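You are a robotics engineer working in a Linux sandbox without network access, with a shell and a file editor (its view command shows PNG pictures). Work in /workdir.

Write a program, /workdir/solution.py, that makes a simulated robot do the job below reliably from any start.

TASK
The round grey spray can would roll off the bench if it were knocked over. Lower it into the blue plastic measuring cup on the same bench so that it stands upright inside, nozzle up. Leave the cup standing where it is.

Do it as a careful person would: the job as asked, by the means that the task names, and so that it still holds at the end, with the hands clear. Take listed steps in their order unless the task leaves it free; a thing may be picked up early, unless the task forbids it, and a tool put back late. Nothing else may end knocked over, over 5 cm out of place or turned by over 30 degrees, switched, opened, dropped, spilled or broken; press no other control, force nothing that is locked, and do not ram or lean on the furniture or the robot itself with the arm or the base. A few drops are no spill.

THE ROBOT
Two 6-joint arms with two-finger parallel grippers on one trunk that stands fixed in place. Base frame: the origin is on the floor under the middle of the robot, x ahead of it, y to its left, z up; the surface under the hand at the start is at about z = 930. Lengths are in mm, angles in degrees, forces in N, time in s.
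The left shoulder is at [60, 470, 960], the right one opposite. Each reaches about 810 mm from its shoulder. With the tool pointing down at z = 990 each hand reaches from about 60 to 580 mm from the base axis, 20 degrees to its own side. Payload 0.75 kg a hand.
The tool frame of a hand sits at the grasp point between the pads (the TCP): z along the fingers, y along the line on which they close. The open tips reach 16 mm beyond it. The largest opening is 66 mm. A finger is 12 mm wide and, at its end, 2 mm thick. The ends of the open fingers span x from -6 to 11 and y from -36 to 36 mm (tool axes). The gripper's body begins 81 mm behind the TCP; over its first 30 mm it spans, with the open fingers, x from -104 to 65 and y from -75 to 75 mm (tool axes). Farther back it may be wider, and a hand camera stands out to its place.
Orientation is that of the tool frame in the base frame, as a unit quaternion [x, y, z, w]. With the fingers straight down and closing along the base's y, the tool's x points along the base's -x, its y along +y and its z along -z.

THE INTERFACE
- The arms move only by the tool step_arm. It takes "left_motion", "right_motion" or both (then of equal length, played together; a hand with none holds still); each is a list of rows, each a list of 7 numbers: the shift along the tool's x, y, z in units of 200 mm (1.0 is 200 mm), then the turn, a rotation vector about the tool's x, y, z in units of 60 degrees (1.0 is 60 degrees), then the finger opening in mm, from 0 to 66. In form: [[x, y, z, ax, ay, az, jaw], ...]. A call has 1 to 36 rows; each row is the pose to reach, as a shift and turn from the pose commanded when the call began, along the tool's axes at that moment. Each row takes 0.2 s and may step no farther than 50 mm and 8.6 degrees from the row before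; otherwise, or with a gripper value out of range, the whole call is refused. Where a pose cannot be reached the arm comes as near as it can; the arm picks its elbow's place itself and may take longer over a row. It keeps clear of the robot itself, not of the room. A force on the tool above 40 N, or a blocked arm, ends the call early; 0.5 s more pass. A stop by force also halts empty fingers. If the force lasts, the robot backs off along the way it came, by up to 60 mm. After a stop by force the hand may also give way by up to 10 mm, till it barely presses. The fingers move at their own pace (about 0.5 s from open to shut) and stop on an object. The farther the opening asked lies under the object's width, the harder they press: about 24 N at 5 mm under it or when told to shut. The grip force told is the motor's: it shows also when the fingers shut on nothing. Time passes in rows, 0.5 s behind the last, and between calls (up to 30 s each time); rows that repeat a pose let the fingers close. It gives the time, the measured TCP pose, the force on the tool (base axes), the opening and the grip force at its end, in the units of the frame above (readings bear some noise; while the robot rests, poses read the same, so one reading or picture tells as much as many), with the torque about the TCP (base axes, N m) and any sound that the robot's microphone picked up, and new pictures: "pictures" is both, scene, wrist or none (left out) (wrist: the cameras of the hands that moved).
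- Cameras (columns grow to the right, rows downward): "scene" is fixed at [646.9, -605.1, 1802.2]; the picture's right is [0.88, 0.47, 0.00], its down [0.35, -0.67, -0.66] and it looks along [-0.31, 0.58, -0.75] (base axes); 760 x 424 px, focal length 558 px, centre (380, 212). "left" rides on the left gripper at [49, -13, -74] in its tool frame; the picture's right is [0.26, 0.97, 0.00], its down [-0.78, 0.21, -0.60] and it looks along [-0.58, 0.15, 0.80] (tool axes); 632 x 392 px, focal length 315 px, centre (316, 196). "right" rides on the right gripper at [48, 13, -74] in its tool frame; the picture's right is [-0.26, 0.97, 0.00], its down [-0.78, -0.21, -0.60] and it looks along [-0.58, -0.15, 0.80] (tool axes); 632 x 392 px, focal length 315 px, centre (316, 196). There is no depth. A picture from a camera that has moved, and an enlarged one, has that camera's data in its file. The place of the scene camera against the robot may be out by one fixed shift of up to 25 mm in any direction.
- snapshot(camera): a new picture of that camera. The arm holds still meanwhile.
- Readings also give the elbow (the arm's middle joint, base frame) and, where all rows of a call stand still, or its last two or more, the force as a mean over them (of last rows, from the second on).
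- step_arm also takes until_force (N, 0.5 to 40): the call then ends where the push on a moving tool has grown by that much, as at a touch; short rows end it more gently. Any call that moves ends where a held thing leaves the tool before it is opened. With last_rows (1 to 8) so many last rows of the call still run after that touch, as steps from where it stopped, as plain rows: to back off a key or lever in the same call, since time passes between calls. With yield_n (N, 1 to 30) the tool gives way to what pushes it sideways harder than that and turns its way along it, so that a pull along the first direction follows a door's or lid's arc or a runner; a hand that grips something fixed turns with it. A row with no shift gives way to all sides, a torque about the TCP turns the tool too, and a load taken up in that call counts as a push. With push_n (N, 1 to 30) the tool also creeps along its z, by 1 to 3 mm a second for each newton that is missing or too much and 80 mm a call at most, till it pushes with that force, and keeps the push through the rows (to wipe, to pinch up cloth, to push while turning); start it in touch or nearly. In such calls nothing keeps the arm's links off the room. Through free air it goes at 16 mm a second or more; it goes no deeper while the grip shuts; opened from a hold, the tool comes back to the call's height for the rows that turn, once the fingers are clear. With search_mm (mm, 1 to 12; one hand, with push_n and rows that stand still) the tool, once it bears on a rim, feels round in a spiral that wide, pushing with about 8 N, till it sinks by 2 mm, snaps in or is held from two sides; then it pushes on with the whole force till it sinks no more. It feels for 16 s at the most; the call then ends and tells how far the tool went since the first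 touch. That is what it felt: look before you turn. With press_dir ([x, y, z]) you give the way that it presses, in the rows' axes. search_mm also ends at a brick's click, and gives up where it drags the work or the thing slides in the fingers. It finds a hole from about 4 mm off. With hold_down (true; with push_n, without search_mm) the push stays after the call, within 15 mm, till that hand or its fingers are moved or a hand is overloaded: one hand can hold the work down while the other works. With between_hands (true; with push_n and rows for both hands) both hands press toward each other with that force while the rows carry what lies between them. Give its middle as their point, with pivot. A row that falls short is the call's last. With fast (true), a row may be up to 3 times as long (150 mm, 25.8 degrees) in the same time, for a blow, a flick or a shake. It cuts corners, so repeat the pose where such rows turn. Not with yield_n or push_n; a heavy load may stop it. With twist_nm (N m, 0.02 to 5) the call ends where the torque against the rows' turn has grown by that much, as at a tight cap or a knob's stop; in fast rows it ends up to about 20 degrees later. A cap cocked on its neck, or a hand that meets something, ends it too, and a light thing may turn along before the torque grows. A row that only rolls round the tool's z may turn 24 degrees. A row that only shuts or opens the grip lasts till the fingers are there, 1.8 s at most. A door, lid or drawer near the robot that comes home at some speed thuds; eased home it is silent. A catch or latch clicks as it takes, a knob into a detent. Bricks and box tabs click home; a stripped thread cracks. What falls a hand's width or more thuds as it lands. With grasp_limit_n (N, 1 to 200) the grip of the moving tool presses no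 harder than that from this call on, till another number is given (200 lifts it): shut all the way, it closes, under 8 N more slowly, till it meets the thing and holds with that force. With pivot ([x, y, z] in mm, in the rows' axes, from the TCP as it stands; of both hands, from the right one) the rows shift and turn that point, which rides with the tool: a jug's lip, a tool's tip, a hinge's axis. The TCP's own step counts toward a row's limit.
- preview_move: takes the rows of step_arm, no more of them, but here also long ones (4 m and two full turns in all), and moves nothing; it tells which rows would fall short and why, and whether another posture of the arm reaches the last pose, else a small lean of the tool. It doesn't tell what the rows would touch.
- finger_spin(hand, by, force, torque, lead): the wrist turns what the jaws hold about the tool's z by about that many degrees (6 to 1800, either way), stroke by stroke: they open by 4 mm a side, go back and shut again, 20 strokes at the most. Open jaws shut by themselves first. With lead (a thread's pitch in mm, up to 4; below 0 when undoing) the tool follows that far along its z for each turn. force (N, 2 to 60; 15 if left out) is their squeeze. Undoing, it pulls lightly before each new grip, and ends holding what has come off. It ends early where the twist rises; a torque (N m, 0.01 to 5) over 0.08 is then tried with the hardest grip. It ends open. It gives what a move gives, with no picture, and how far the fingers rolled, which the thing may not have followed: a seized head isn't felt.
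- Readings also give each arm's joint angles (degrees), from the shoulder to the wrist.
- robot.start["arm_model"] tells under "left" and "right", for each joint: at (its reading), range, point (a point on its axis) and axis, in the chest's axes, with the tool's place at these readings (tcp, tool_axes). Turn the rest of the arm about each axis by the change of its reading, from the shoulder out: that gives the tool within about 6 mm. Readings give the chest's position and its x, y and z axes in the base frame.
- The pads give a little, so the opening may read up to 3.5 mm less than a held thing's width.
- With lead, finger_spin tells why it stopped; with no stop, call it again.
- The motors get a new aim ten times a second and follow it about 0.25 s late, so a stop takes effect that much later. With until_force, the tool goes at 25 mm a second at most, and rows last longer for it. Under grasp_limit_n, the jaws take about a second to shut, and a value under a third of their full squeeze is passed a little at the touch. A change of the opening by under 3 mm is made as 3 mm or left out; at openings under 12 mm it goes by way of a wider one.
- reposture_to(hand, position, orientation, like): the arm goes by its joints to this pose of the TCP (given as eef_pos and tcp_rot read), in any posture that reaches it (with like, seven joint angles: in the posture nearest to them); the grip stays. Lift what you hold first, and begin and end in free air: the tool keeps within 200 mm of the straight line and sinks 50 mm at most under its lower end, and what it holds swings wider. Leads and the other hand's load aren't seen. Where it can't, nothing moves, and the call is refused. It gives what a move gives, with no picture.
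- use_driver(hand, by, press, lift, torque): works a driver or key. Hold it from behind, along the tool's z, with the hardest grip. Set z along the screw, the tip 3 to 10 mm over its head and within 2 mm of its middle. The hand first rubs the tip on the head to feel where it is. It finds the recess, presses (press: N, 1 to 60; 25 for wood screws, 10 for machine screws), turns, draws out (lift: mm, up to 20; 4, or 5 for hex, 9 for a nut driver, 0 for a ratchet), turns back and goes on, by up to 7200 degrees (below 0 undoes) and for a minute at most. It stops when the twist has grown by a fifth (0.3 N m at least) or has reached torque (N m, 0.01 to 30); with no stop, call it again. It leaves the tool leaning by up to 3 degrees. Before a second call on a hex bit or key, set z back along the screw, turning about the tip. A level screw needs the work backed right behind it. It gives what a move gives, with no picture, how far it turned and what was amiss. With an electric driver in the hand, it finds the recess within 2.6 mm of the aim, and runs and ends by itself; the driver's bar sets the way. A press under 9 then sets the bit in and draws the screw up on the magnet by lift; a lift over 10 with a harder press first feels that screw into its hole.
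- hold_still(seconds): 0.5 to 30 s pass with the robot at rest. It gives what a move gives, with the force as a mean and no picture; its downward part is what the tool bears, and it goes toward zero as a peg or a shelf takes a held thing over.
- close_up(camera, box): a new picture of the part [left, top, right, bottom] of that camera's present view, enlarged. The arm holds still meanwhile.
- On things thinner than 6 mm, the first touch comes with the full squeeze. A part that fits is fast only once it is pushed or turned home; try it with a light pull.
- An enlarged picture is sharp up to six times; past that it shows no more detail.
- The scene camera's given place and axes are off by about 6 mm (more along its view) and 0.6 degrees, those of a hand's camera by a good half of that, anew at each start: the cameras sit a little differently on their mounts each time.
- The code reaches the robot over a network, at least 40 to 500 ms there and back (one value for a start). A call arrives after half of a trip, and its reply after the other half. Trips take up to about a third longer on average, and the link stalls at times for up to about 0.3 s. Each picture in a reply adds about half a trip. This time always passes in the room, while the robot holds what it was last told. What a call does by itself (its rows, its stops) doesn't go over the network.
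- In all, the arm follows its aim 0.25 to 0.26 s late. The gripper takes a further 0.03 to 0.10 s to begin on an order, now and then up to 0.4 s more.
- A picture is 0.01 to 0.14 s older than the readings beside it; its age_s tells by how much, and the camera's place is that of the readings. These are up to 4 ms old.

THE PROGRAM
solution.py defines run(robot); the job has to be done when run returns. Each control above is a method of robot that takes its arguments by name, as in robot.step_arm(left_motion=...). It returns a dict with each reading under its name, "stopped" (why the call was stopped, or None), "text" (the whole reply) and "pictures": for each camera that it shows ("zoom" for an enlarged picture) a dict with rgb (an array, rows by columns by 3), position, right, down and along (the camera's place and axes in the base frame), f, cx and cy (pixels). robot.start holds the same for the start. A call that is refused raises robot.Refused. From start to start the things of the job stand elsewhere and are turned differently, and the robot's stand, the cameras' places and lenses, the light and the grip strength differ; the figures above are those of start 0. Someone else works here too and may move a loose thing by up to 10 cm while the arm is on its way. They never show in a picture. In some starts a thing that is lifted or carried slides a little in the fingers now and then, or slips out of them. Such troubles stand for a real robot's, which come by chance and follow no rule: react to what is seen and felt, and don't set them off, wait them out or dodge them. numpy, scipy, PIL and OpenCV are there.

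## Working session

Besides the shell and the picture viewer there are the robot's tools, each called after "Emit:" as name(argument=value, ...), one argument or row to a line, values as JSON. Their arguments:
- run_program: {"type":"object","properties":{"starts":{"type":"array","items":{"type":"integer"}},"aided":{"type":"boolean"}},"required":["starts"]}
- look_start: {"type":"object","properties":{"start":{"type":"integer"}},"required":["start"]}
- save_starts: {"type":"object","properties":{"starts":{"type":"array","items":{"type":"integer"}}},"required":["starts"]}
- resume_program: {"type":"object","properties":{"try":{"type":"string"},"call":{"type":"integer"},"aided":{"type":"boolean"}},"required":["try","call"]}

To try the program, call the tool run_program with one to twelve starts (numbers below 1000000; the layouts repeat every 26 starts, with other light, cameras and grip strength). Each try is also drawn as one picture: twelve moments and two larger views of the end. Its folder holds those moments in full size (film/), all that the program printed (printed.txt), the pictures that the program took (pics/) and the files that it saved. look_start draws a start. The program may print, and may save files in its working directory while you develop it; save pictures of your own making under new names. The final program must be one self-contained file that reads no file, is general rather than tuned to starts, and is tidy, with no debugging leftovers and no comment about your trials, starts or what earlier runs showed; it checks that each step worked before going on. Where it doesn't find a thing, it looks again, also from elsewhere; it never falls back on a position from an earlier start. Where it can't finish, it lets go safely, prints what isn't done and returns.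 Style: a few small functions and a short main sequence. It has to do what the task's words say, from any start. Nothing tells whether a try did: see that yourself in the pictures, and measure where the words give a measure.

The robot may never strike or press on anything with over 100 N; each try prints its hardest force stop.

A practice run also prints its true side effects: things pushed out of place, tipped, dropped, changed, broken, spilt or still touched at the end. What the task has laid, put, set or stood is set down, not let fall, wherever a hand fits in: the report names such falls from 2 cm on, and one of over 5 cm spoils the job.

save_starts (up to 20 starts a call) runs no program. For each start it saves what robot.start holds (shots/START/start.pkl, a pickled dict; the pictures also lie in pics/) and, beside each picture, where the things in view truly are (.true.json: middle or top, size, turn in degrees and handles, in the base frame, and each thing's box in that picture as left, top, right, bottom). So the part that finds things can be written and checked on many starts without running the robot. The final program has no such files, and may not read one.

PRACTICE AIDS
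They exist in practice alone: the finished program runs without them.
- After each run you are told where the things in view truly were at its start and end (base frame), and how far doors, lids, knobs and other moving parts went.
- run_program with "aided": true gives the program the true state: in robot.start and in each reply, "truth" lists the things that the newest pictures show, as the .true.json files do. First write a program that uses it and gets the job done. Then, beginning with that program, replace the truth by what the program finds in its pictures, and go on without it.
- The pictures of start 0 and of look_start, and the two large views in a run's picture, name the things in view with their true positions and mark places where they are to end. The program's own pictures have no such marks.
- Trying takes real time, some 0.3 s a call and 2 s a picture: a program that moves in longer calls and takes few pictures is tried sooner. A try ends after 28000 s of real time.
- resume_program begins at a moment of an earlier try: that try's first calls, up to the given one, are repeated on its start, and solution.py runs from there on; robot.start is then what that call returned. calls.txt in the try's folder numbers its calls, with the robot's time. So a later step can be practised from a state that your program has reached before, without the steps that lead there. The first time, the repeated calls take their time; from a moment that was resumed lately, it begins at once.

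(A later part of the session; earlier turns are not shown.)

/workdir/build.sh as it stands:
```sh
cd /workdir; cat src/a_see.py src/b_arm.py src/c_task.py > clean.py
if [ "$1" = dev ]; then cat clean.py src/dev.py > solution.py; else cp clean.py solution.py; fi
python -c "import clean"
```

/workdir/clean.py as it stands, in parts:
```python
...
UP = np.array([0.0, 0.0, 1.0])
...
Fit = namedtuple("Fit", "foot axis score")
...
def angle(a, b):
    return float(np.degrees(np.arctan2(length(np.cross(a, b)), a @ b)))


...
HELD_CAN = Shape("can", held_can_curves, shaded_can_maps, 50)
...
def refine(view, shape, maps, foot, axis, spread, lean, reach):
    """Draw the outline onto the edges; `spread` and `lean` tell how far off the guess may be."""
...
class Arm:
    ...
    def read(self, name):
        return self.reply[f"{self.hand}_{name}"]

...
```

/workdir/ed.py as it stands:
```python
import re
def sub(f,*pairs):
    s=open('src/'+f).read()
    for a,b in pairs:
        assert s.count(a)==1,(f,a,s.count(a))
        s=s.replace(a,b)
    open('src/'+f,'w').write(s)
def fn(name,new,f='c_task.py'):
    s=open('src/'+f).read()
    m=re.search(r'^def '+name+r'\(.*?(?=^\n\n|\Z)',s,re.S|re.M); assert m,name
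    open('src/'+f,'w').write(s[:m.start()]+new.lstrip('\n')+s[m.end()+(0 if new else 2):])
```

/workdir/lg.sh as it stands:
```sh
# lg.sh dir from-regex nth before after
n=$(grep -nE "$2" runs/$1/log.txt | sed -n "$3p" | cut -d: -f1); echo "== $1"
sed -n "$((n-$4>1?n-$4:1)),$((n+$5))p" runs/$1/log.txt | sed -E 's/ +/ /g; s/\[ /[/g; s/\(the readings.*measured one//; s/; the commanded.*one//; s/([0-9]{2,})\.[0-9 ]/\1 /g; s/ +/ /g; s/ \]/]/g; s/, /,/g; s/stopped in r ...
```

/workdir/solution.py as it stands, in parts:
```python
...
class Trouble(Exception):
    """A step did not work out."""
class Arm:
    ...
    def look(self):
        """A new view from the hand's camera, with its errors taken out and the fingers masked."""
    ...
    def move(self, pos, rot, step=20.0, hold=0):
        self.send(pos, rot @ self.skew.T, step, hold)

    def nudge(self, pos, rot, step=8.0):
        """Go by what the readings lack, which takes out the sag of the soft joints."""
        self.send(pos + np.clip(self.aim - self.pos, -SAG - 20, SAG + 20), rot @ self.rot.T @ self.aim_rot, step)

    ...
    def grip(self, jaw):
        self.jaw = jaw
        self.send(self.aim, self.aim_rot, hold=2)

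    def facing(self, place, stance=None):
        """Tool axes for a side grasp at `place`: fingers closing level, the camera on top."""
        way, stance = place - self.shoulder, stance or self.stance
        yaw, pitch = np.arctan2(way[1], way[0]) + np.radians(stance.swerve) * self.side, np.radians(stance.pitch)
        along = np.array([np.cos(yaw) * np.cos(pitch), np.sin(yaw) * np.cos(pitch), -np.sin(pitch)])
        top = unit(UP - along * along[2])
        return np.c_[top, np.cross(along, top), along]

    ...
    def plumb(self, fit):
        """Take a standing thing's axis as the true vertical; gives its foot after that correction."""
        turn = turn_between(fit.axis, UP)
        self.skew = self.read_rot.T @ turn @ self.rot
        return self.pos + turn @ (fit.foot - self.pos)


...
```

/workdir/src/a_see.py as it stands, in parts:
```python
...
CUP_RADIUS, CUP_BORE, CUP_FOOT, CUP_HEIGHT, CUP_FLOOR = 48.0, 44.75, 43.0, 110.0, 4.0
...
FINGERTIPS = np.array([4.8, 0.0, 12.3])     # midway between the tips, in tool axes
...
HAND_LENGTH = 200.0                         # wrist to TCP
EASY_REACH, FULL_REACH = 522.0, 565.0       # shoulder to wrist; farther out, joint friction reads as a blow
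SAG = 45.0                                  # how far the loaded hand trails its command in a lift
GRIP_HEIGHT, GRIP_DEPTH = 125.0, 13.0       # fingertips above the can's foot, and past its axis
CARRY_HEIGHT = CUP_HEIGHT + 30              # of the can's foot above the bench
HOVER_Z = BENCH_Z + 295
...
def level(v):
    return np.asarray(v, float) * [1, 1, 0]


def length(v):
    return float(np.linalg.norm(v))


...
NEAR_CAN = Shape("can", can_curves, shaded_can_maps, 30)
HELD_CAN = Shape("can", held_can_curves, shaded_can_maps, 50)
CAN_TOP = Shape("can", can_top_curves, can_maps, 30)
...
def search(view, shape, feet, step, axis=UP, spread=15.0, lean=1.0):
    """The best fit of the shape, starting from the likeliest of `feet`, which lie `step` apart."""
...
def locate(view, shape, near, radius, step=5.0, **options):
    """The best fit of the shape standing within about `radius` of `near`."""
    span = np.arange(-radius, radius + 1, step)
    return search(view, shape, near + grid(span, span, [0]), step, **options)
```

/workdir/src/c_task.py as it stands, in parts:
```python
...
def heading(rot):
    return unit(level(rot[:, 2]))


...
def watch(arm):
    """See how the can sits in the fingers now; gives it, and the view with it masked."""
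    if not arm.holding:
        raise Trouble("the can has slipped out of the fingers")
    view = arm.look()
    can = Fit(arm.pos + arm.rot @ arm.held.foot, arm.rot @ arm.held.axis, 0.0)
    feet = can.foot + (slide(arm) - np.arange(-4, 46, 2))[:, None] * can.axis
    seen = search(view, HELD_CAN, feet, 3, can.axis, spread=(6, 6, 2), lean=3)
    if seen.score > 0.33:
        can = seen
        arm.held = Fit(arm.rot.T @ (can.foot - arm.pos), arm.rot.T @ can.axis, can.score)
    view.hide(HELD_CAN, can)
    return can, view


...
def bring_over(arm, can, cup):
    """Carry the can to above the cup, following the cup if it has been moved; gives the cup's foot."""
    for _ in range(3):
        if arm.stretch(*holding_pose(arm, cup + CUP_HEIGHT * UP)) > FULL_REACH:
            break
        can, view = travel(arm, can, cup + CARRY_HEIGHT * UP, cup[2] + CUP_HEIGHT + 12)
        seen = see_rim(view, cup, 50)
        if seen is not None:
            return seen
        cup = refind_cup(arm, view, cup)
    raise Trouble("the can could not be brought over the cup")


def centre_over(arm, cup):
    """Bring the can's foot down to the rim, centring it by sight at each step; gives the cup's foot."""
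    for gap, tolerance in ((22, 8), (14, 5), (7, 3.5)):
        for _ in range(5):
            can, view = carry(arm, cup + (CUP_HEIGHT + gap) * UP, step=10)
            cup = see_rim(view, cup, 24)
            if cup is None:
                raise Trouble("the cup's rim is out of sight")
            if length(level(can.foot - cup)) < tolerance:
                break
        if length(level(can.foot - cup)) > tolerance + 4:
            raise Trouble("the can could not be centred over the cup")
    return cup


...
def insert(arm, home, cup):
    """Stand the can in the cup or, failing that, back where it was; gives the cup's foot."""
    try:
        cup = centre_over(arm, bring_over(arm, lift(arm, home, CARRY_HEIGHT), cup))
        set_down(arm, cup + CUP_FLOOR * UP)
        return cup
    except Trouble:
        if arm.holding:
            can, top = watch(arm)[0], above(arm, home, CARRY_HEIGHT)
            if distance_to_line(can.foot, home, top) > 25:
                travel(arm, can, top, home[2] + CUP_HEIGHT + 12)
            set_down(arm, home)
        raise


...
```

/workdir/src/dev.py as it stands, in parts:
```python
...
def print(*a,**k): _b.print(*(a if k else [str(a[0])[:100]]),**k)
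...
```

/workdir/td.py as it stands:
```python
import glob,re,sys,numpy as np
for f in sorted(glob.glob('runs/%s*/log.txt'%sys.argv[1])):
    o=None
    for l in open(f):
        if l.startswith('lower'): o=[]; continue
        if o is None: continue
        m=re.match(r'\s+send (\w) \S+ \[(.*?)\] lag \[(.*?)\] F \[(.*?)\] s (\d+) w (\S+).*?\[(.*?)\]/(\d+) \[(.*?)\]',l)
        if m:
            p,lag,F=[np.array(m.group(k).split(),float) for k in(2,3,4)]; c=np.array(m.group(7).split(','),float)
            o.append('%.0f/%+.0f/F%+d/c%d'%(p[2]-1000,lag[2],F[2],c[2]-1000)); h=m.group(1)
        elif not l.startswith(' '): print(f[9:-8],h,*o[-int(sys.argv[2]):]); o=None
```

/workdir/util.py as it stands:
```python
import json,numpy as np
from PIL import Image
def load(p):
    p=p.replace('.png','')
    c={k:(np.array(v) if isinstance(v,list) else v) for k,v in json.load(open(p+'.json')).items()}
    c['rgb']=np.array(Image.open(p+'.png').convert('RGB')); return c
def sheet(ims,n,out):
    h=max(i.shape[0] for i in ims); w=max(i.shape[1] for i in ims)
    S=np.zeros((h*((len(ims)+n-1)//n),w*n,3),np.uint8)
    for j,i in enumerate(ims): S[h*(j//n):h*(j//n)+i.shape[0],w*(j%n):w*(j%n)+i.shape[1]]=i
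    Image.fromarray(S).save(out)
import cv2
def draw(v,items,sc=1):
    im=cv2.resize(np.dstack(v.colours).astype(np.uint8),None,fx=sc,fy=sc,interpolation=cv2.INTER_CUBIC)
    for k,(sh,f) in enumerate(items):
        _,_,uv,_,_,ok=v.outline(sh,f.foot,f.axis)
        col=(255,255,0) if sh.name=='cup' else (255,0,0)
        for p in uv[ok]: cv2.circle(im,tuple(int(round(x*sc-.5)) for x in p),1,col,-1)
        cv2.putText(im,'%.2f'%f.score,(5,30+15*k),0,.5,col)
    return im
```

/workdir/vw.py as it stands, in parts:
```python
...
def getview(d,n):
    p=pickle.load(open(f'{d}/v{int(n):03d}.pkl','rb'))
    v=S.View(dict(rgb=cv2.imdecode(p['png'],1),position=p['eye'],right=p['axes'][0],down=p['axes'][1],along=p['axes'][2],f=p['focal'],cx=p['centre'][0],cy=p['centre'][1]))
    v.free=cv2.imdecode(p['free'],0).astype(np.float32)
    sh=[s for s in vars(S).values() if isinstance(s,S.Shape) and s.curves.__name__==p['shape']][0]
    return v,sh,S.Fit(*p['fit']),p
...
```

```bash
cd /workdir && cat > st.py <<'E'
import glob,re,sys,numpy as np
for f in sorted(glob.glob('runs/%s*/log.txt'%sys.argv[1])):
    ph=''; sc={}; pc=pk=None; ev=[]; Fm=0; sm=0; off=None; tilt={}
    for l in open(f):
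        if not l.startswith(' '):
            if l.split()[0] not in('PLAN','EXC'):
                if ph=='centre_over' and pc is not None: off=(np.hypot(*(pk-pc)[:2]).round(),pk[2]-97-1040)
                ph=l.split()[0]
            continue
        m=re.match(r'\s+see \d+ (\w+) (\S+)',l)
        if m and not(ph=='survey' and m.group(1)=='can_top'):
            k={'survey':'S','hover':'H','take':'T'}.get(ph,'')+m.group(1).replace('_can','').replace('can_',''); sc[k]=min(sc.get(k,9),float(m.group(2)))
        m=re.match(r'\s+s\w+ (\w) \S+ \[(.*?)\] lag \[(.*?)\] F \[(.*?)\] s (\d+) w (\S+)',l)
        if m:
            F=np.array(m.group(4).split(),float); Fm=max(Fm,np.linalg.norm(F)); sm=max(sm,int(m.group(5)))
        m=re.search(r'\[(-?\d+, -?\d+, -?\d+)\]/(\d+) \[(.*?)\]',l)
        if m:
            k,c=(np.array(m.group(i).split(','),float) for i in(1,3)); tilt[ph]=max(tilt.get(ph,0),int(m.group(2)))
            if pc is not None and np.linalg.norm(c-pc)>1.5: ev.append('cup:%s%.0f'%(ph,np.linalg.norm(c-pc)))
            if pk is not None and ph in('take','hover','rise','survey','withdraw','inspect') and np.linalg.norm(k-pk)>3: ev.append('can:%s%.0f'%(ph,np.linalg.norm(k-pk)))
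            pc,pk=c,k
    print(f[14:-8],' '.join('%s%d'%(k,100*v) for k,v in sc.items()),'F%d s%d'%(Fm,sm),'off %d/%d'%off if off else '','tilt',*[tilt.get(k) for k in('take','lift','lower','rise')],*ev)
E
python st.py 011; python td.py 011 5; bash lg.sh 011_start0 '^lower' 3 7 14
```

```text
0 Scup51 Scan72 Hcup39 Hcan68 Tcan56 held57 rim77 Htop64 F24 s533 off 7/14 tilt 0 3 3 0 cup:lower3 cup:lower3
32 Scup86 Scan81 Hcup56 Hcan92 Tcan66 held50 rim79 Htop72 F29 s544 off 3/4 tilt 0 3 1 0
34 Scup91 Scan80 Hcup48 Hcan95 Tcan79 held66 rim85 Htop68 F26 s525 off 1/4 tilt 0 3 1 1
35 Scup49 Scan75 Hcup53 Hcan79 Tcan48 held38 rim72 Htop65 F29 s548 off 4/4 tilt 0 3 3 0
37 Scup81 Scan85 Hcup52 Hcan90 Tcan77 held66 rim84 Htop61 F19 s543 off 1/11 tilt 0 2 0 1
38 Scup91 Scan84 Hcup48 Hcan97 Tcan87 held67 rim76 Htop64 F17 s523 off 4/5 tilt 1 4 2 0 can:take4
40 Scup43 Scan97 Hcup51 Hcan71 Tcan46 held48 rim87 Htop64 F21 s523 off 2/0 tilt 0 3 2 0
41 Scup73 Scan90 Hcup48 Hcan81 Tcan52 held50 rim63 Htop64 F24 s522 off 11/-10 tilt 0 4 6 0
42 Scup81 Scan45 Hcup51 Htop0 Hcan34 Tcan48 held54 rim82 F28 s528 off 2/9 tilt 0 3 2 0
43 Scup71 Scan97 Hcup42 Hcan93 Tcan76 held61 rim75 Htop63 F23 s535 off 2/9 tilt 0 4 2 0
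47 Scup75 Scan100 Hcup49 Hcan93 Tcan73 held75 rim62 Htop72 F21 s560 off 5/19 tilt 6 8 2 1 can:take3 can:take10 cup:lower4
48 Scup48 Scan55 Hcup36 Hcan87 Tcan74 held56 rim77 Htop73 F24 s542 off 5/-3 tilt 0 5 3 1 can:take4 cup:lower2
start0 r 97/+8/F+14/c28 97/+15/F+16/c28 96/+0/F+4/c28 95/-1/F+4/c27
start0 r 62/+4/F+7/c27 62/+9/F+12/c27 62/+16/F+15/c27 61/-0/F+3/c27 59/-2/F+4/c27
start0 l 68/+4/F+8/c31 68/+10/F+9/c31 68/+16/F+12/c31 67/+0/F+4/c31 64/-3/F+4/c31
start32 l 58/+2/F+8/c31 58/+8/F+10/c31 58/+14/F+11/c31 58/+2/F+4/c31 53/-4/F+4/c31
start34 l 65/+3/F+8/c31 65/+8/F+11/c31 65/+14/F+14/c31 65/+1/F+4/c31 66/+2/F+1/c31
start35 r 98/+2/F+4/c27 98/+8/F+11/c27 98/+14/F+14/c27 98/+1/F+2/c27 99/+2/F+2/c27
start35 r 79/-10/F+2/c46 65/+7/F+9/c32 65/+13/F+13/c31 65/+1/F+4/c32 65/+1/F+0/c31
start37 l 67/+4/F+9/c31 66/+10/F+11/c31 66/+16/F+16/c31 67/+2/F+3/c31 67/+2/F+1/c31
start38 l 92/-5/F+1/c60 74/-6/F+2/c42 65/+12/F+15/c31 64/+0/F+2/c31 64/-0/F+4/c31
start40 r 61/+3/F+6/c31 61/+9/F+11/c31 61/+15/F+14/c31 61/+1/F+5/c31 62/+2/F+3/c31
start41 r 87/-33/F-2/c48 70/+9/F+11/c33 70/+14/F+14/c33 70/+2/F+3/c33 64/-4/F+4/c31
start42 r 63/+1/F+9/c31 63/+7/F+11/c31 63/+13/F+13/c31 63/+1/F+3/c31 62/+0/F-2/c31
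start43 l 83/-8/F+3/c41 72/+10/F+12/c31 71/+16/F+13/c31 72/+1/F+2/c31 68/-2/F+3/c31
start47 l 59/+1/F+6/c31 59/+6/F+9/c31 59/+12/F+11/c31 59/+1/F+3/c31 56/-2/F+4/c31
start48 l 89/-10/F+0/c42 75/+9/F+12/c31 74/+14/F+14/c31 75/+2/F+4/c31 70/-4/F+2/c31
== 011_start0
 see 54 rim 0.77 [578 141 934] tilt 0.0
 send l 176 [576 143 1190] lag [3.5 1.4 -11] F [1 -1 2] s 515 w 63 [570,125,1163]/2 [578,121,985]/0
 see 55 held_can 0.61 [577 143 1062] tilt 0.2
 see 56 rim 0.95 [578 142 934] tilt 0.0
 send l 178 [577 141 1179] lag [3.3 0.8 -11] F [0 0 3] s 511 w 63 [571,122,1151]/2 [578,121,985]/0
 see 57 held_can 0.66 [578 141 1051] tilt 0.1
 see 58 rim 0.87 [580 141 932] tilt 0.0
lower left [580 141 938]
 send l 181 [578 140 1158] lag [2.7 0.7 -10] F [0 0 2] s 501 w 63 [571,120,1129]/2 [578,121,985]/0
 send l 182 [578 140 1135] lag [2.2 0.4 -11] F [0 0 2] s 490 w 63 [570,119,1105]/2 [578,121,985]/0
 send l 184 [578 141 1113] lag [1.5 1.1 -11] F [0 -1 2] s 479 w 63 [569,119,1080]/2 [578,121,985]/0
 send l 185 [578 138 1092] lag [0.4 -1.2 -10] F [-1 -2 2] s 471 w 63 [568,116,1058]/2 [576,119,985]/0
 send l 188 [578 139 1067] lag [-0.7 -1.6 3.9] F [0 0 8] s 461 w 63 [567,117,1031]/0 [573,118,985]/0
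 send l 189 [578 138 1067] lag [-0.4 -1.9 9.9] F [4 -1 9] s 461 w 63 [567,116,1031]/0 [573,118,985]/0
 send l 191 [579 138 1068] lag [-0.2 -1.9 16] F [4 -3 12] s 459 w 63 [567,116,1031]/0 [573,118,985]/0
 send l 192 [578 139 1067] lag [-1. -0.8 0.2] F [-1 -2 4] s 461 w 63 [566,117,1031]/0 [573,118,985]/0
 send l 194 [578 140 1064] lag [-0.9 -0.2 -3.] F [-1 -1 4] s 461 w 65 [567,117,1031]/0 [573,118,985]/0
rise left
 send l 196 [583 136 1105] lag [4.5 -4.6 -34] F [3 0 -8] s 491 w 65 [567,117,1031]/0 [573,118,985]/0
hover left [578 140 930] Stance(pitch=17,swerve=16)
 send l 199 [474 166 1206] lag [6.5 -6.7 -18] F [13 -11 4] s 459 w 65 [567,117,1031]/0 [573,118,985]/0
 see 59 cup 0.39 [572 146 920] tilt 1.6
```

```bash
cd /workdir && bash lg.sh 011_start47 '^take' 1 2 26; bash lg.sh 011_start41 '^centre' 1 4 20; for s in 41 47 48; do grep rim runs/011_start$s/log.txt | tail -1; done
```

```text
== 011_start47
make_plan [497 -2.4 932] [532 231 922]
PLAN 0 left Stance(pitch=23,swerve=16) None
take left [497 -2.4 932]
 send l 13 [422 41 1124] lag [-0.3 -2.2 -3.4] F [0 -2 6] s 462 w 66 [500,-18,1027]/0 [533,219,985]/0
 see 6 can 0.83 [502 3.8 931] tilt 0.5
 send l 15 [445 36 1067] lag [-0.1 -2.3 -3.6] F [0 -2 5] s 447 w 66 [500,-18,1027]/0 [533,219,985]/0
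 see 7 can 0.85 [504 7.6 932] tilt 0.5
 send l 18 [461 35 1052] lag [-2.5 0.7 -9.8] F [-8 9 1] s 451 w 66 [500,-18,1027]/0 [533,219,985]/0
 see 8 can 0.91 [506 6.1 933] tilt 0.4
 send l 20 [475 22 1058] lag [-3.2 -0.6 -10] F [-9 12 -1] s 471 w 66 [500,-18,1027]/0 [533,219,985]/0
 see 9 can 0.93 [506 3.3 933] tilt 0.4
 send l 22 [485 18 1058] lag [-2.1 0.5 -10] F [-9 12 -1] s 478 w 66 [500,-18,1027]/0 [533,219,985]/0
 see 10 can 0.80 [506 3.7 932] tilt 0.6
 send l 23 [485 18 1058] lag [0.2 1.3 -9.] F [-6 10 2] s 478 w 66 [500,-18,1027]/0 [533,219,985]/0
 see 11 can 0.87 [506 3.5 932] tilt 0.2
 send l 25 [485 17 1058] lag [1.8 1.5 -8.8] F [-4 8 2] s 479 w 66 [500,-18,1027]/0 [533,219,985]/0
 see 12 can 0.82 [506 4. 935] tilt 0.2
 send l 26 [486 14 1058] lag [-1. 2.3 -10] F [-8 14 -2] s 482 w 66 [500,-18,1027]/0 [533,219,985]/0
 see 13 can 0.81 [505 3.7 936] tilt 0.2
 send l 28 [496 8.4 1061] lag [-1.9 1.4 -11] F [-10 14 -2] s 492 w 66 [503,-19,1027]/0 [533,219,985]/0
 see 14 can 0.80 [508 1.8 937] tilt 0.2
 send l 30 [507 -0.1 1064] lag [-2.6 -0.9 -10] F [-11 14 -1] s 506 w 66 [510,-25,1030]/6 [533,219,985]/0
 see 15 can 0.73 [509 0.1 936] tilt 4.7
 send l 32 [507 0.1 1064] lag [-1.8 -0.7 -10] F [-10 12 0] s 507 w 65 [511,-25,1030]/6 [533,219,985]/0
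insert left [518 -5.1 935] [532 231 935]
lift left [518 -5.1 935]
 send l 34 [508 3.6 1084] lag [4.7 -1.7 -39] F [-4 6 -12] s 524 w 64 [513,-18,1049]/8 [533,219,985]/0
 see 16 held_can 0.75 [506 6.9 957] tilt 8.3
 send l 38 [469 43 1200] lag [9.9 -10 -40] F [8 -9 -6] s 514 w 64 [479,21,1169]/0 [533,219,985]/0
== 011_start41
 see 16 held_can 0.60 [311 -28 1083] tilt 2.6
 send r 37 [291 38 1195] lag [2.2 0.7 -16] F [-5 -19 -15] s 514 w 63 [300,35,1154]/4 [304,32,985]/0
 see 17 held_can 0.51 [290 37 1068] tilt 0.2
 see 18 rim 0.78 [301 41 931] tilt 0.0
centre_over right [301 41 930]
 send r 38 [299 42 1188] lag [-1. 1. -17] F [-6 -15 -10] s 515 w 63 [308,39,1147]/4 [304,32,985]/0
 see 19 held_can 0.52 [298 40 1061] tilt 0.4
 see 20 rim 0.63 [300 40 931] tilt 0.0
 send r 40 [301 45 1188] lag [-1.6 3.3 -11] F [-2 -6 -4] s 517 w 63 [310,42,1147]/4 [304,32,985]/0
 see 21 held_can 0.52 [299 44 1060] tilt 0.4
 see 22 rim 0.67 [300 40 932] tilt 0.0
 send r 42 [303 44 1168] lag [-0.3 5.5 -18] F [2 10 4] s 508 w 63 [312,40,1127]/5 [304,32,985]/0
 see 23 held_can 0.50 [301 40 1039] tilt 0.6
 see 24 rim 0.73 [298 39 933] tilt 0.0
lower right [298 39 934]
 send r 44 [301 44 1132] lag [1. 8.5 -31] F [6 19 2] s 489 w 63 [310,40,1092]/6 [304,32,985]/0
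 send r 45 [302 41 1106] lag [3.2 8.6 -35] F [7 23 -1] s 470 w 63 [313,38,1066]/4 [304,32,985]/0
 send r 47 [300 39 1087] lag [3.3 5.9 -33] F [6 18 -2] s 455 w 63 [311,36,1048]/3 [304,32,985]/0
 send r 50 [301 40 1070] lag [0.9 -1.5 8.9] F [-1 0 11] s 446 w 63 [313,37,1033]/3 [304,32,985]/0
 send r 51 [301 40 1069] lag [1.1 -0.8 14] F [-2 -1 14] s 445 w 63 [313,37,1033]/4 [304,32,985]/0
 send r 53 [300 40 1070] lag [0.2 -0.9 1.6] F [-4 -9 3] s 448 w 63 [312,37,1033]/3 [304,32,985]/0
 send r 54 [300 40 1064] lag [-0.3 -1. -4.4] F [-2 -2 4] s 448 w 66 [308,32,1031]/0 [304,32,985]/0
rise right
 send r 56 [302 45 1110] lag [1.9 3.9 -29] F [0 -2 -9] s 482 w 66 [308,32,1031]/0 [304,32,985]/0
hover right [300 40 930] Stance(pitch=23,swerve=16)
      see 24 rim 0.73 [298.6  39.5 933.8] tilt 0.0
      see 26 rim 0.69 [529.5 236.2 933. ] tilt 0.0
      see 46 rim 0.77 [474.7  88.2 944.8] tilt 0.0
```

```bash
cd /workdir && python vw.py 3 0.75 011_start47 13 14 15 011_start41 23+24 011_start0 57+58 011_start47 25+26
```

```text
(no output)
```

View /workdir/pics/m.png

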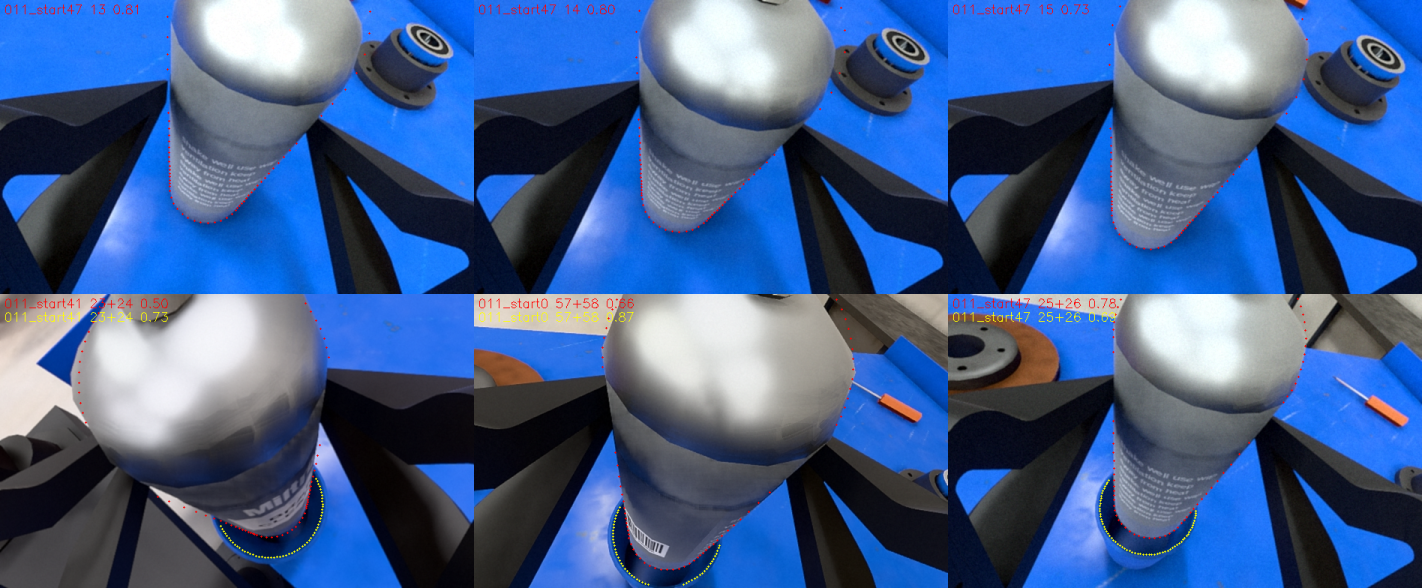

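```bash
cd /workdir && cat > t11.py <<'E'
import glob,re,sys,numpy as np
from clean import *; from vw import getview
from multiprocessing import Pool
def fit_held(view,can,slid,bonus):
    s=search(view, HELD_CAN, can.foot + (slid-np.arange(-4, 46, 2))[:, None] * can.axis, 3, can.axis, spread=(6,6,2), lean=3)
    if bonus is None: return s
    k=refine(view,HELD_CAN,HELD_CAN.maps(*view.colours),can.foot,can.axis,1,0.5,2)
    return s if s.score>k.score+bonus else k
def one(a):
    d,bonus=a
    out=[]; tz=None; ref=None
    for l in open(d+'/log.txt'):
        m=re.search(r'\[(-?\d+), (-?\d+), (-?\d+)\]/(\d+) \[',l)
        if m: tz=np.array(m.groups(),float)
        m=re.match(r'\s+see (\d+) (\w+) ',l)
        if not m or tz is None: continue
        if m.group(2)=='can': ref=(int(m.group(1)),tz); new=True
        if m.group(2)=='held_can':
            if new:
                v,_,f,_=getview(d,ref[0]); off=f.foot[2]-ref[1][2]
                held=Fit(v.axes@(f.foot-v.eye),v.axes@f.axis,1); h0=held; new=False
            v,_,f0,_=getview(d,m.group(1))
            can=Fit(v.eye+held.foot@v.axes,held.axis@v.axes,0)
            s=fit_held(v,can,(h0.foot-held.foot)@held.axis,bonus)
            if s.score>0.33: can=s; held=Fit(v.axes@(s.foot-v.eye),v.axes@s.axis,1)
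            out.append((d[5:],int(m.group(1)),s.score,can.foot[2]-tz[2]-off,angle(can.axis,UP)-tz[3],angle(held.axis,h0.axis)))
    return out
if __name__=='__main__':
  for bonus in (None,0.08,0.15):
    with Pool() as p: r=sum(p.map(one,[(d,bonus) for g in sys.argv[1:] for d in sorted(glob.glob('runs/'+g))]),[])
    a=np.array([x[2:] for x in r]); print(bonus,len(a),'score',np.percentile(a[:,0],[0,5,50]).round(2),*[np.percentile(abs(a[:,k]),[50,90,99,100]).round(1) for k in(1,2,3)])
    print('  ',*['%s:%d(%.0f,%.0f,%.0f)'%(x[0][1:3]+x[0][8:],x[1],*x[3:]) for x in r if abs(x[3])>8 or abs(x[4])>3.2][:25])
E
time python t11.py '009*' '011*'
```

```text
None 216 score [0.24 0.51 0.66] [ 2.2  8.5 13.3 31.6] [0.8 1.9 3.6 4.4] [0.8 3.  4.2 4.2]
   09t18:14(-9,1,0) 09t18:15(-8,1,0) 09t18:16(-8,-1,1) 09t18:17(-9,-1,1) 09t2:34(9,-2,1) 09t2:36(8,1,1) 09t20:15(-11,-0,1) 09t20:16(-12,-1,1) 09t20:17(-13,0,1) 09t20:18(-14,-0,1) 09t20:19(-12,-1,1) 09t20:21(-12,-1,1) 09t20:25(-12,-0,1) 11t0:49(-8,-2,1) 11t0:50(-8,-3,1) 11t0:51(-9,-2,1) 11t0:53(-9,-2,1) 11t0:55(-8,-2,1) 11t35:34(-32,1,3) 11t41:15(10,-2,3) 11t41:16(11,1,4) 11t41:17(11,-4,4) 11t41:19(11,-4,4) 11t41:21(10,-4,4) 11t41:23(9,-4,4)
0.08 216 score [0.21 0.48 0.66] [ 2.1  8.3 12.5 13.3] [0.8 2.  3.7 4.2] [0.8 2.7 4.1 4.2]
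   09t18:14(-9,1,0) 09t18:15(-8,1,0) 09t18:16(-9,-1,1) 09t18:17(-9,-1,1) 09t20:15(-11,-0,1) 09t20:16(-11,-1,1) 09t20:17(-13,0,1) 09t20:18(-13,-0,1) 09t20:19(-12,-1,1) 09t20:21(-12,-1,1) 09t20:23(-13,-1,1) 09t20:27(8,1,1) 11t0:49(-8,-2,1) 11t0:50(-8,-3,1) 11t0:51(-9,-2,1) 11t0:53(-10,-2,1) 11t0:55(-10,-2,1) 11t0:57(-9,-2,1) 11t41:15(10,-2,3) 11t41:16(11,1,4) 11t41:17(11,-4,4) 11t41:19(11,-4,4) 11t41:21(10,-4,4) 11t41:23(11,-4,4)
0.15 216 score [0.21 0.43 0.64] [ 1.8  6.7 13.3 13.4] [0.8 2.  3.6 3.9] [0.7 2.7 4.2 4.3]
   09t18:16(-8,-1,1) 09t18:17(-9,-1,1) 09t20:17(-13,0,1) 09t20:18(-13,-0,1) 11t41:15(10,-2,3) 11t41:16(13,0,3) 11t41:17(13,-3,3) 11t41:19(13,-4,4) 11t41:21(12,-4,4) 11t41:23(12,-4,4)
real	1m4.123s
user	1m56.421s
sys	0m0.635s
```

```bash
cd /workdir && python vw.py 3 0.75 009_start20 14 15 18 011_start41 13 14 15; bash lg.sh 009_start20 '^insert' 1 5 10;  bash lg.sh 011_start41 '^insert' 1 7 6
```

```text
== 009_start20
 send l 31 [379 28 1071] lag [0. 2.3 -8.5] F [-7 14 -3] s 418 w 65 [390,18,1027]/0 [576,180,985]/0
 see 13 can 0.78 [390 21 946] tilt 0.3
 send l 33 [389 21 1071] lag [-1.2 2.6 -8.2] F [-9 13 -2] s 427 w 65 [393,16,1027]/0 [576,180,985]/0
 see 14 can 0.77 [392 18 946] tilt 0.3
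 send l 35 [390 20 1071] lag [0. 1.6 -8.4] F [-5 12 0] s 427 w 64 [393,15,1027]/0 [576,180,985]/0
insert left [393 18 946] [578 182 946]
lift left [393 18 946]
 send l 37 [392 16 1093] lag [2. -3.5 -38] F [0 3 -13] s 451 w 64 [395,12,1049]/3 [576,180,985]/0
 see 15 held_can 0.76 [393 19 957] tilt 2.7
 send l 40 [390 14 1229] lag [3.2 -10 -31] F [-4 6 -15] s 523 w 63 [395,8,1186]/1 [576,180,985]/0
 see 16 held_can 0.85 [395 10 1093] tilt 0.2
bring_over left [578 182 946]
travel left [578 182 1086]
 send l 43 [456 69 1218] lag [8.3 -12 -34] F [12 -20 6] s 518 w 63 [461,64,1176]/0 [576,180,985]/0
 see 17 held_can 0.86 [460 67 1081] tilt 0.5
 send l 46 [511 131 1229] lag [5.2 -7.4 -28] F [-7 8 -16] s 521 w 63 [517,127,1187]/1 [576,180,985]/0
== 011_start41
 send r 21 [313 -110 1064] lag [-2.2 -2. -6.] F [-7 -12 -3] s 327 w 66 [346,-100,1027]/0 [304,32,985]/0
 see 11 can 0.55 [330 -96 932] tilt 1.0
 send r 23 [321 -106 1059] lag [-2. -3.3 -4.4] F [-8 -11 0] s 330 w 66 [348,-99,1027]/0 [304,32,985]/0
 see 12 can 0.56 [332 -97 930] tilt 0.3
 send r 25 [331 -98 1054] lag [-1.6 -4.2 -6.5] F [-9 -10 -1] s 338 w 66 [349,-98,1027]/0 [304,32,985]/0
 see 13 can 0.52 [333 -95 930] tilt 1.1
 send r 27 [332 -97 1054] lag [-1.2 -3.2 -6.] F [-4 -9 1] s 340 w 64 [349,-97,1027]/0 [304,32,985]/0
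insert right [332 -97 930] [288 38 930]
lift right [332 -97 930]
 send r 29 [333 -94 1084] lag [1.5 3. -30] F [2 2 -14] s 372 w 64 [347,-99,1051]/4 [304,32,985]/0
 see 14 held_can 0.69 [332 -99 960] tilt 2.3
 send r 32 [333 -92 1195] lag [2. 8.9 -29] F [1 2 -14] s 441 w 63 [344,-96,1157]/3 [304,32,985]/0
 see 15 held_can 0.62 [334 -91 1070] tilt 1.3
bring_over right [288 38 930]
```

View /workdir/pics/m.png

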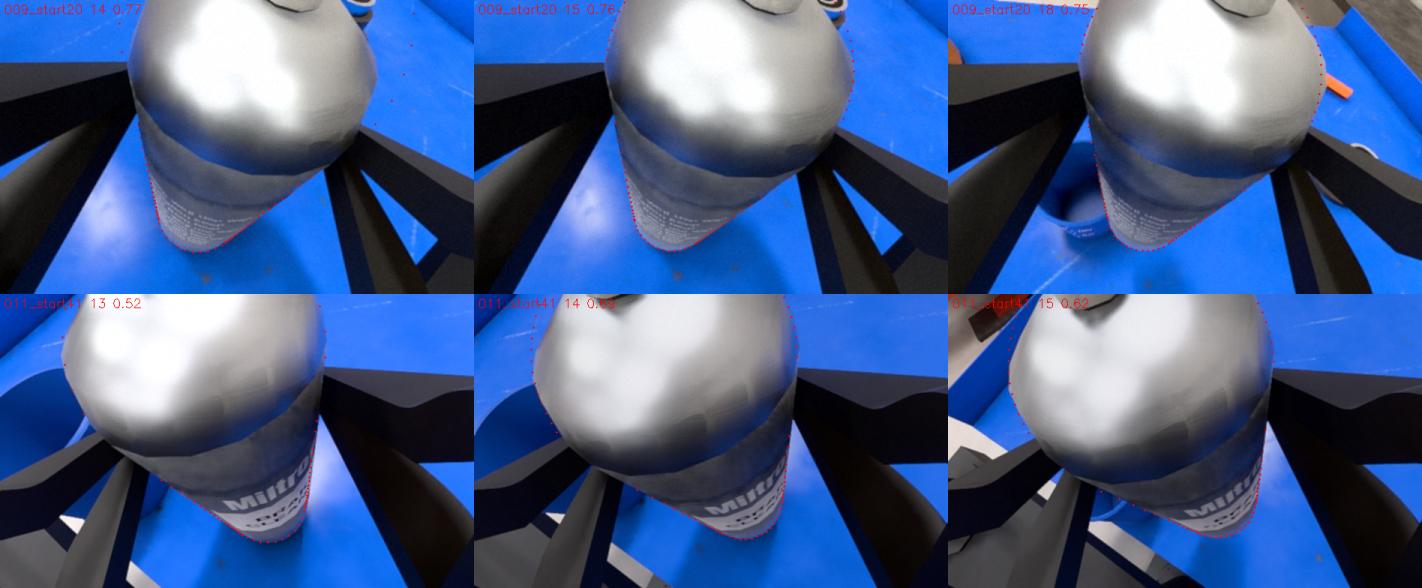

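```bash
cd /workdir && cat > t14.py <<'E'
import glob,re,sys,numpy as np
for f in [f for g in sys.argv[1:] for f in sorted(glob.glob('runs/%s*/log.txt'%g))]:
    z=[];gaps=[];hz=None;ph=''
    for l in open(f):
        if l.startswith('inspect') and 'can' in l: z=[];gaps=[];first=None
        if l.startswith('insert'): home=float(l.split(']')[0].split()[-1])
        m=re.search(r'\[(-?\d+), (-?\d+), (-?\d+)\]/(\d+) \[',l)
        if m: tz=int(m.group(3))
        m=re.match(r'\s+see \d+ (\w+) \S+ \[(.*?)\]',l)
        if not m: continue
        v=float(m.group(2).split()[2])
        if m.group(1)=='can': z.append(round(v-930))
        if m.group(1)=='held_can':
            hz=v
            if first is None: first=round(v-(tz-97))
        if m.group(1)=='rim': gaps.append('%d/%d'%(hz-home-(tz-1027),hz-v-(tz-1027)))
    print(f[6:8]+f[13:-8],*z,'| held',first,'| gap err',*gaps[:4])
E
python t14.py 009 011
```

```text
09t0 0 2 5 8 7 7 9 10 4 | held 2 | gap err
09t10 12 11 10 11 10 10 10 10 10 | held 11 | gap err 1/1 1/1 0/0 1/1
09t13 8 3 2 4 5 7 3 2 5 | held 6 | gap err 2/1 1/1 1/0 1/0
09t18 6 5 5 5 6 6 5 5 3 | held 3 | gap err 0/0 0/0 -1/-1 0/0
09t19 6 2 3 4 3 2 2 1 1 | held 4 | gap err 2/0 1/0 2/1 2/1
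09t2 12 5 4 6 4 6 3 2 3 | held 5 | gap err 8/8 8/4 6/2 7/2
09t20 8 7 9 11 12 14 15 15 16 16 | held 5 | gap err -12/-10 -1/0 7/10 8/9
09t23 1 1 5 7 8 9 8 1 2 | held -2 | gap err -4/-1 -5/-3 -4/-2 -4/-1
09t4 8 2 3 4 2 4 5 5 1 0 | held 4 | gap err 5/2 6/5 6/2 6/5
09t5 0 -1 1 4 1 1 1 0 0 | held -2 | gap err -2/0 4/6 3/3 -1/-1
09t6 5 1 0 3 1 2 2 2 2 1 | held 2 | gap err 5/5 5/4 5/3 1/0
09t7 14 11 11 12 13 15 15 14 15 8 | held 7 | gap err -1/0 7/8 7/7 8/10
11t0 -2 3 6 7 8 7 6 5 4 | held 2 | gap err -8/-10 -8/-9 -7/-7 -6/-4
11t32 4 2 2 3 3 4 6 3 1 | held 5 | gap err 4/2 2/0 1/0 4/2
11t34 10 6 6 8 6 6 6 6 4 | held 3 | gap err 0/0 0/0 0/-1 0/0
11t35 5 4 4 6 4 5 5 5 5 | held 5 | gap err 3/3 1/1 2/1 3/2
11t37 13 8 9 10 11 12 12 8 9 10 | held 8 | gap err 0/0 0/1 0/1 0/1
11t38 0 0 4 6 6 4 4 2 0 | held -1 | gap err -3/0 -2/0 3/5 3/3
11t40 0 0 1 0 0 1 1 1 1 | held 2 | gap err -1/-1 -1/0 -1/-3 0/-1
11t41 9 3 3 6 8 8 2 1 1 | held 7 | gap err 11/10 10/9 10/8 9/5
11t42 4 4 5 6 5 5 3 4 4 | held 3 | gap err -2/0 -3/0 -1/-1 -1/0
11t43 12 10 11 14 14 14 15 17 10 | held 12 | gap err 0/0 0/0 -1/0 11/10
11t47 6 2 3 4 3 2 2 5 6 7 6 | held 5 | gap err -7/-8 -6/-7 -6/-6 -6/-4
11t48 16 14 14 16 15 14 15 15 15 15 | held 13 | gap err 12/10 0/1 13/14 0/0
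```

```bash
cd /workdir && python - <<'E'
from ed import *
sub('a_see.py',('held_can_curves, shaded_can_maps, 50)','held_can_curves, shaded_can_maps, 70)'))
s=open('t11.py').read()
s=s.replace("        if m.group(2)=='can': ref","        if m.group(2)=='can': zs.append(float(l.split(']')[0].split()[-1]))\n        if m.group(2)=='can': ref").replace("        m=re.search(r'\\[(-?","        if l.startswith('take'): zs=[]\n        m=re.search(r'\\[(-?").replace("ref=None\n","ref=None; zs=[]\n")
s=s.replace("getview(d,ref[0]); off","getview(d,ref[0]); f=f._replace(foot=level(f.foot)+zs[0]*UP); off").replace("(None,0.08,0.15)","(None,0.1)").replace("abs(x[3])>8","abs(x[3])>6")
open('t11.py','w').write(s)
E
sh build.sh dev; time python t11.py '009*' '011*'
```

```text
None 216 score [0.24 0.46 0.61] [ 2.   5.   7.9 29.2] [0.8 2.  3.6 4.4] [1.  3.3 4.2 4.3]
   09t2:34(6,-1,1) 09t23:16(-7,-1,0) 11t0:50(-7,-3,1) 11t0:51(-7,-2,1) 11t0:53(-7,-2,1) 11t0:55(-6,-2,1) 11t35:34(-29,1,3) 11t41:15(7,-2,3) 11t41:16(8,1,4) 11t41:17(8,-4,4) 11t41:19(8,-4,4) 11t41:21(7,-4,4) 11t41:23(6,-4,4) 11t48:36(1,-3,1)
0.1 216 score [0.2  0.43 0.6 ] [1.9 5.  7.9 9.9] [0.8 1.9 3.7 4.1] [0.9 2.7 4.1 4.3]
   09t23:21(-6,-1,0) 11t0:48(-6,-1,1) 11t0:49(-6,-2,1) 11t0:50(-7,-3,1) 11t0:51(-8,-2,1) 11t0:53(-8,-2,1) 11t0:55(-8,-2,1) 11t0:57(-7,-2,1) 11t41:15(7,-2,3) 11t41:16(10,0,3) 11t41:17(8,-4,4) 11t41:19(8,-4,4) 11t41:21(7,-4,4) 11t41:23(7,-4,4) 11t48:36(2,-3,1)
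real	0m39.501s
user	1m11.897s
sys	0m0.355s
```

```bash
cd /workdir && python - <<'E'
from ed import *
sub('a_see.py',("CUP_HEIGHT + 30 ","CUP_HEIGHT + 38 "),("EASY_REACH, FULL_REACH = 522.0, 565.0","EASY_REACH, FULL_REACH = 525.0, 570.0"))
sub('c_task.py',("cup[2] + CUP_HEIGHT + 12)","cup[2] + CUP_HEIGHT + 22)"),("home[2] + CUP_HEIGHT + 12)","home[2] + CUP_HEIGHT + 22)"),
("((22, 8), (14, 5), (7, 3.5))","((28, 8), (17, 5), (8, 3.5))"),
('''    if seen.score > 0.33:
''','''    kept = refine(view, HELD_CAN, HELD_CAN.maps(*view.colours), can.foot, can.axis, spread=1, lean=0.5, reach=2)
    seen = seen if seen.score > kept.score + 0.1 else kept
    if seen.score > 0.3:
'''))
fn('take','''
def steer(arm, can, rot, short, high=0):
    """Bring the open fingertips to `short` before the can's axis, centred by sight; gives the can's foot."""
    for _ in range(4):
        goal = can + (GRIP_HEIGHT + high) * UP - short * heading(rot) - rot @ FINGERTIPS
        if high:
            arm.move(goal, rot, step=25)
        else:
            arm.nudge(goal, rot, step=6)
        fit = locate(arm.look(), NEAR_CAN, can, 18, step=3, spread=(10, 10, 3), lean=2)
        if fit.score < 0.33 or length(fit.foot - can) > 25:
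            raise Trouble("the can has moved")
        foot = arm.plumb(fit) if short > 20 else fit.foot + GRIP_HEIGHT * (fit.axis - UP)
        can = foot if high > 50 else level(foot) + can[2] * UP
        aside = (can - arm.pos - arm.rot @ FINGERTIPS) @ rot[:, 1]
        if short < 0 or abs(aside) < 1 + (short / 15) ** 2:
            break
    return can


def take(arm, can):
    """Slip the fingers round the can, which is as wide as they open, and shut them; gives its foot."""
    rot = arm.facing(can)
    for short, high in ((75, 70), (52, 15), (36, 0), (22, 0)):
        can = steer(arm, can, rot, short, high)
    for _ in range(3):
        for short in (13, 6, -3, -GRIP_DEPTH):
            can = steer(arm, can, rot, short)
        depth = (arm.pos + arm.rot @ FINGERTIPS - can) @ heading(rot)
        if depth > GRIP_DEPTH / 2:
            break
    if depth < 0:
        steer(arm, can, rot, 13)
        raise Trouble("the fingers did not get round the can")
    arm.grip(0.0)
    if arm.read("gripper_width") < 58:
        raise Trouble("the fingers did not close on the can")
    arm.held = Fit(arm.rot.T @ (can - arm.pos), arm.rot.T @ UP, 1.0)
    return can
''')
E
cat > src/fake.py <<'E'

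# ---- pretend that things were moved after they were seen
_rng=np.random.default_rng(); _once={}
def _off(key,robot):
    if key in _once: return 0
    rng=np.random.default_rng(int(robot.start['pictures']['scene']['rgb'].sum())+len(_once)); a=rng.uniform(0,2*np.pi); _once[key]=1
    o=100*np.array([np.cos(a),np.sin(a),0]); _b.print('fake',key,o.round()); return o
_sv=survey
def survey(robot,arms):
    r=_sv(robot,arms)
    return r and (r[0]+_off('can',robot),r[1]+_off('cup',robot))
_ins=insert
def insert(arm,home,cup): return _ins(arm,home,cup+_off('cup2',arm.robot))
E
sh build.sh dev; cat src/fake.py >> solution.py
```

```text
(no output)
```

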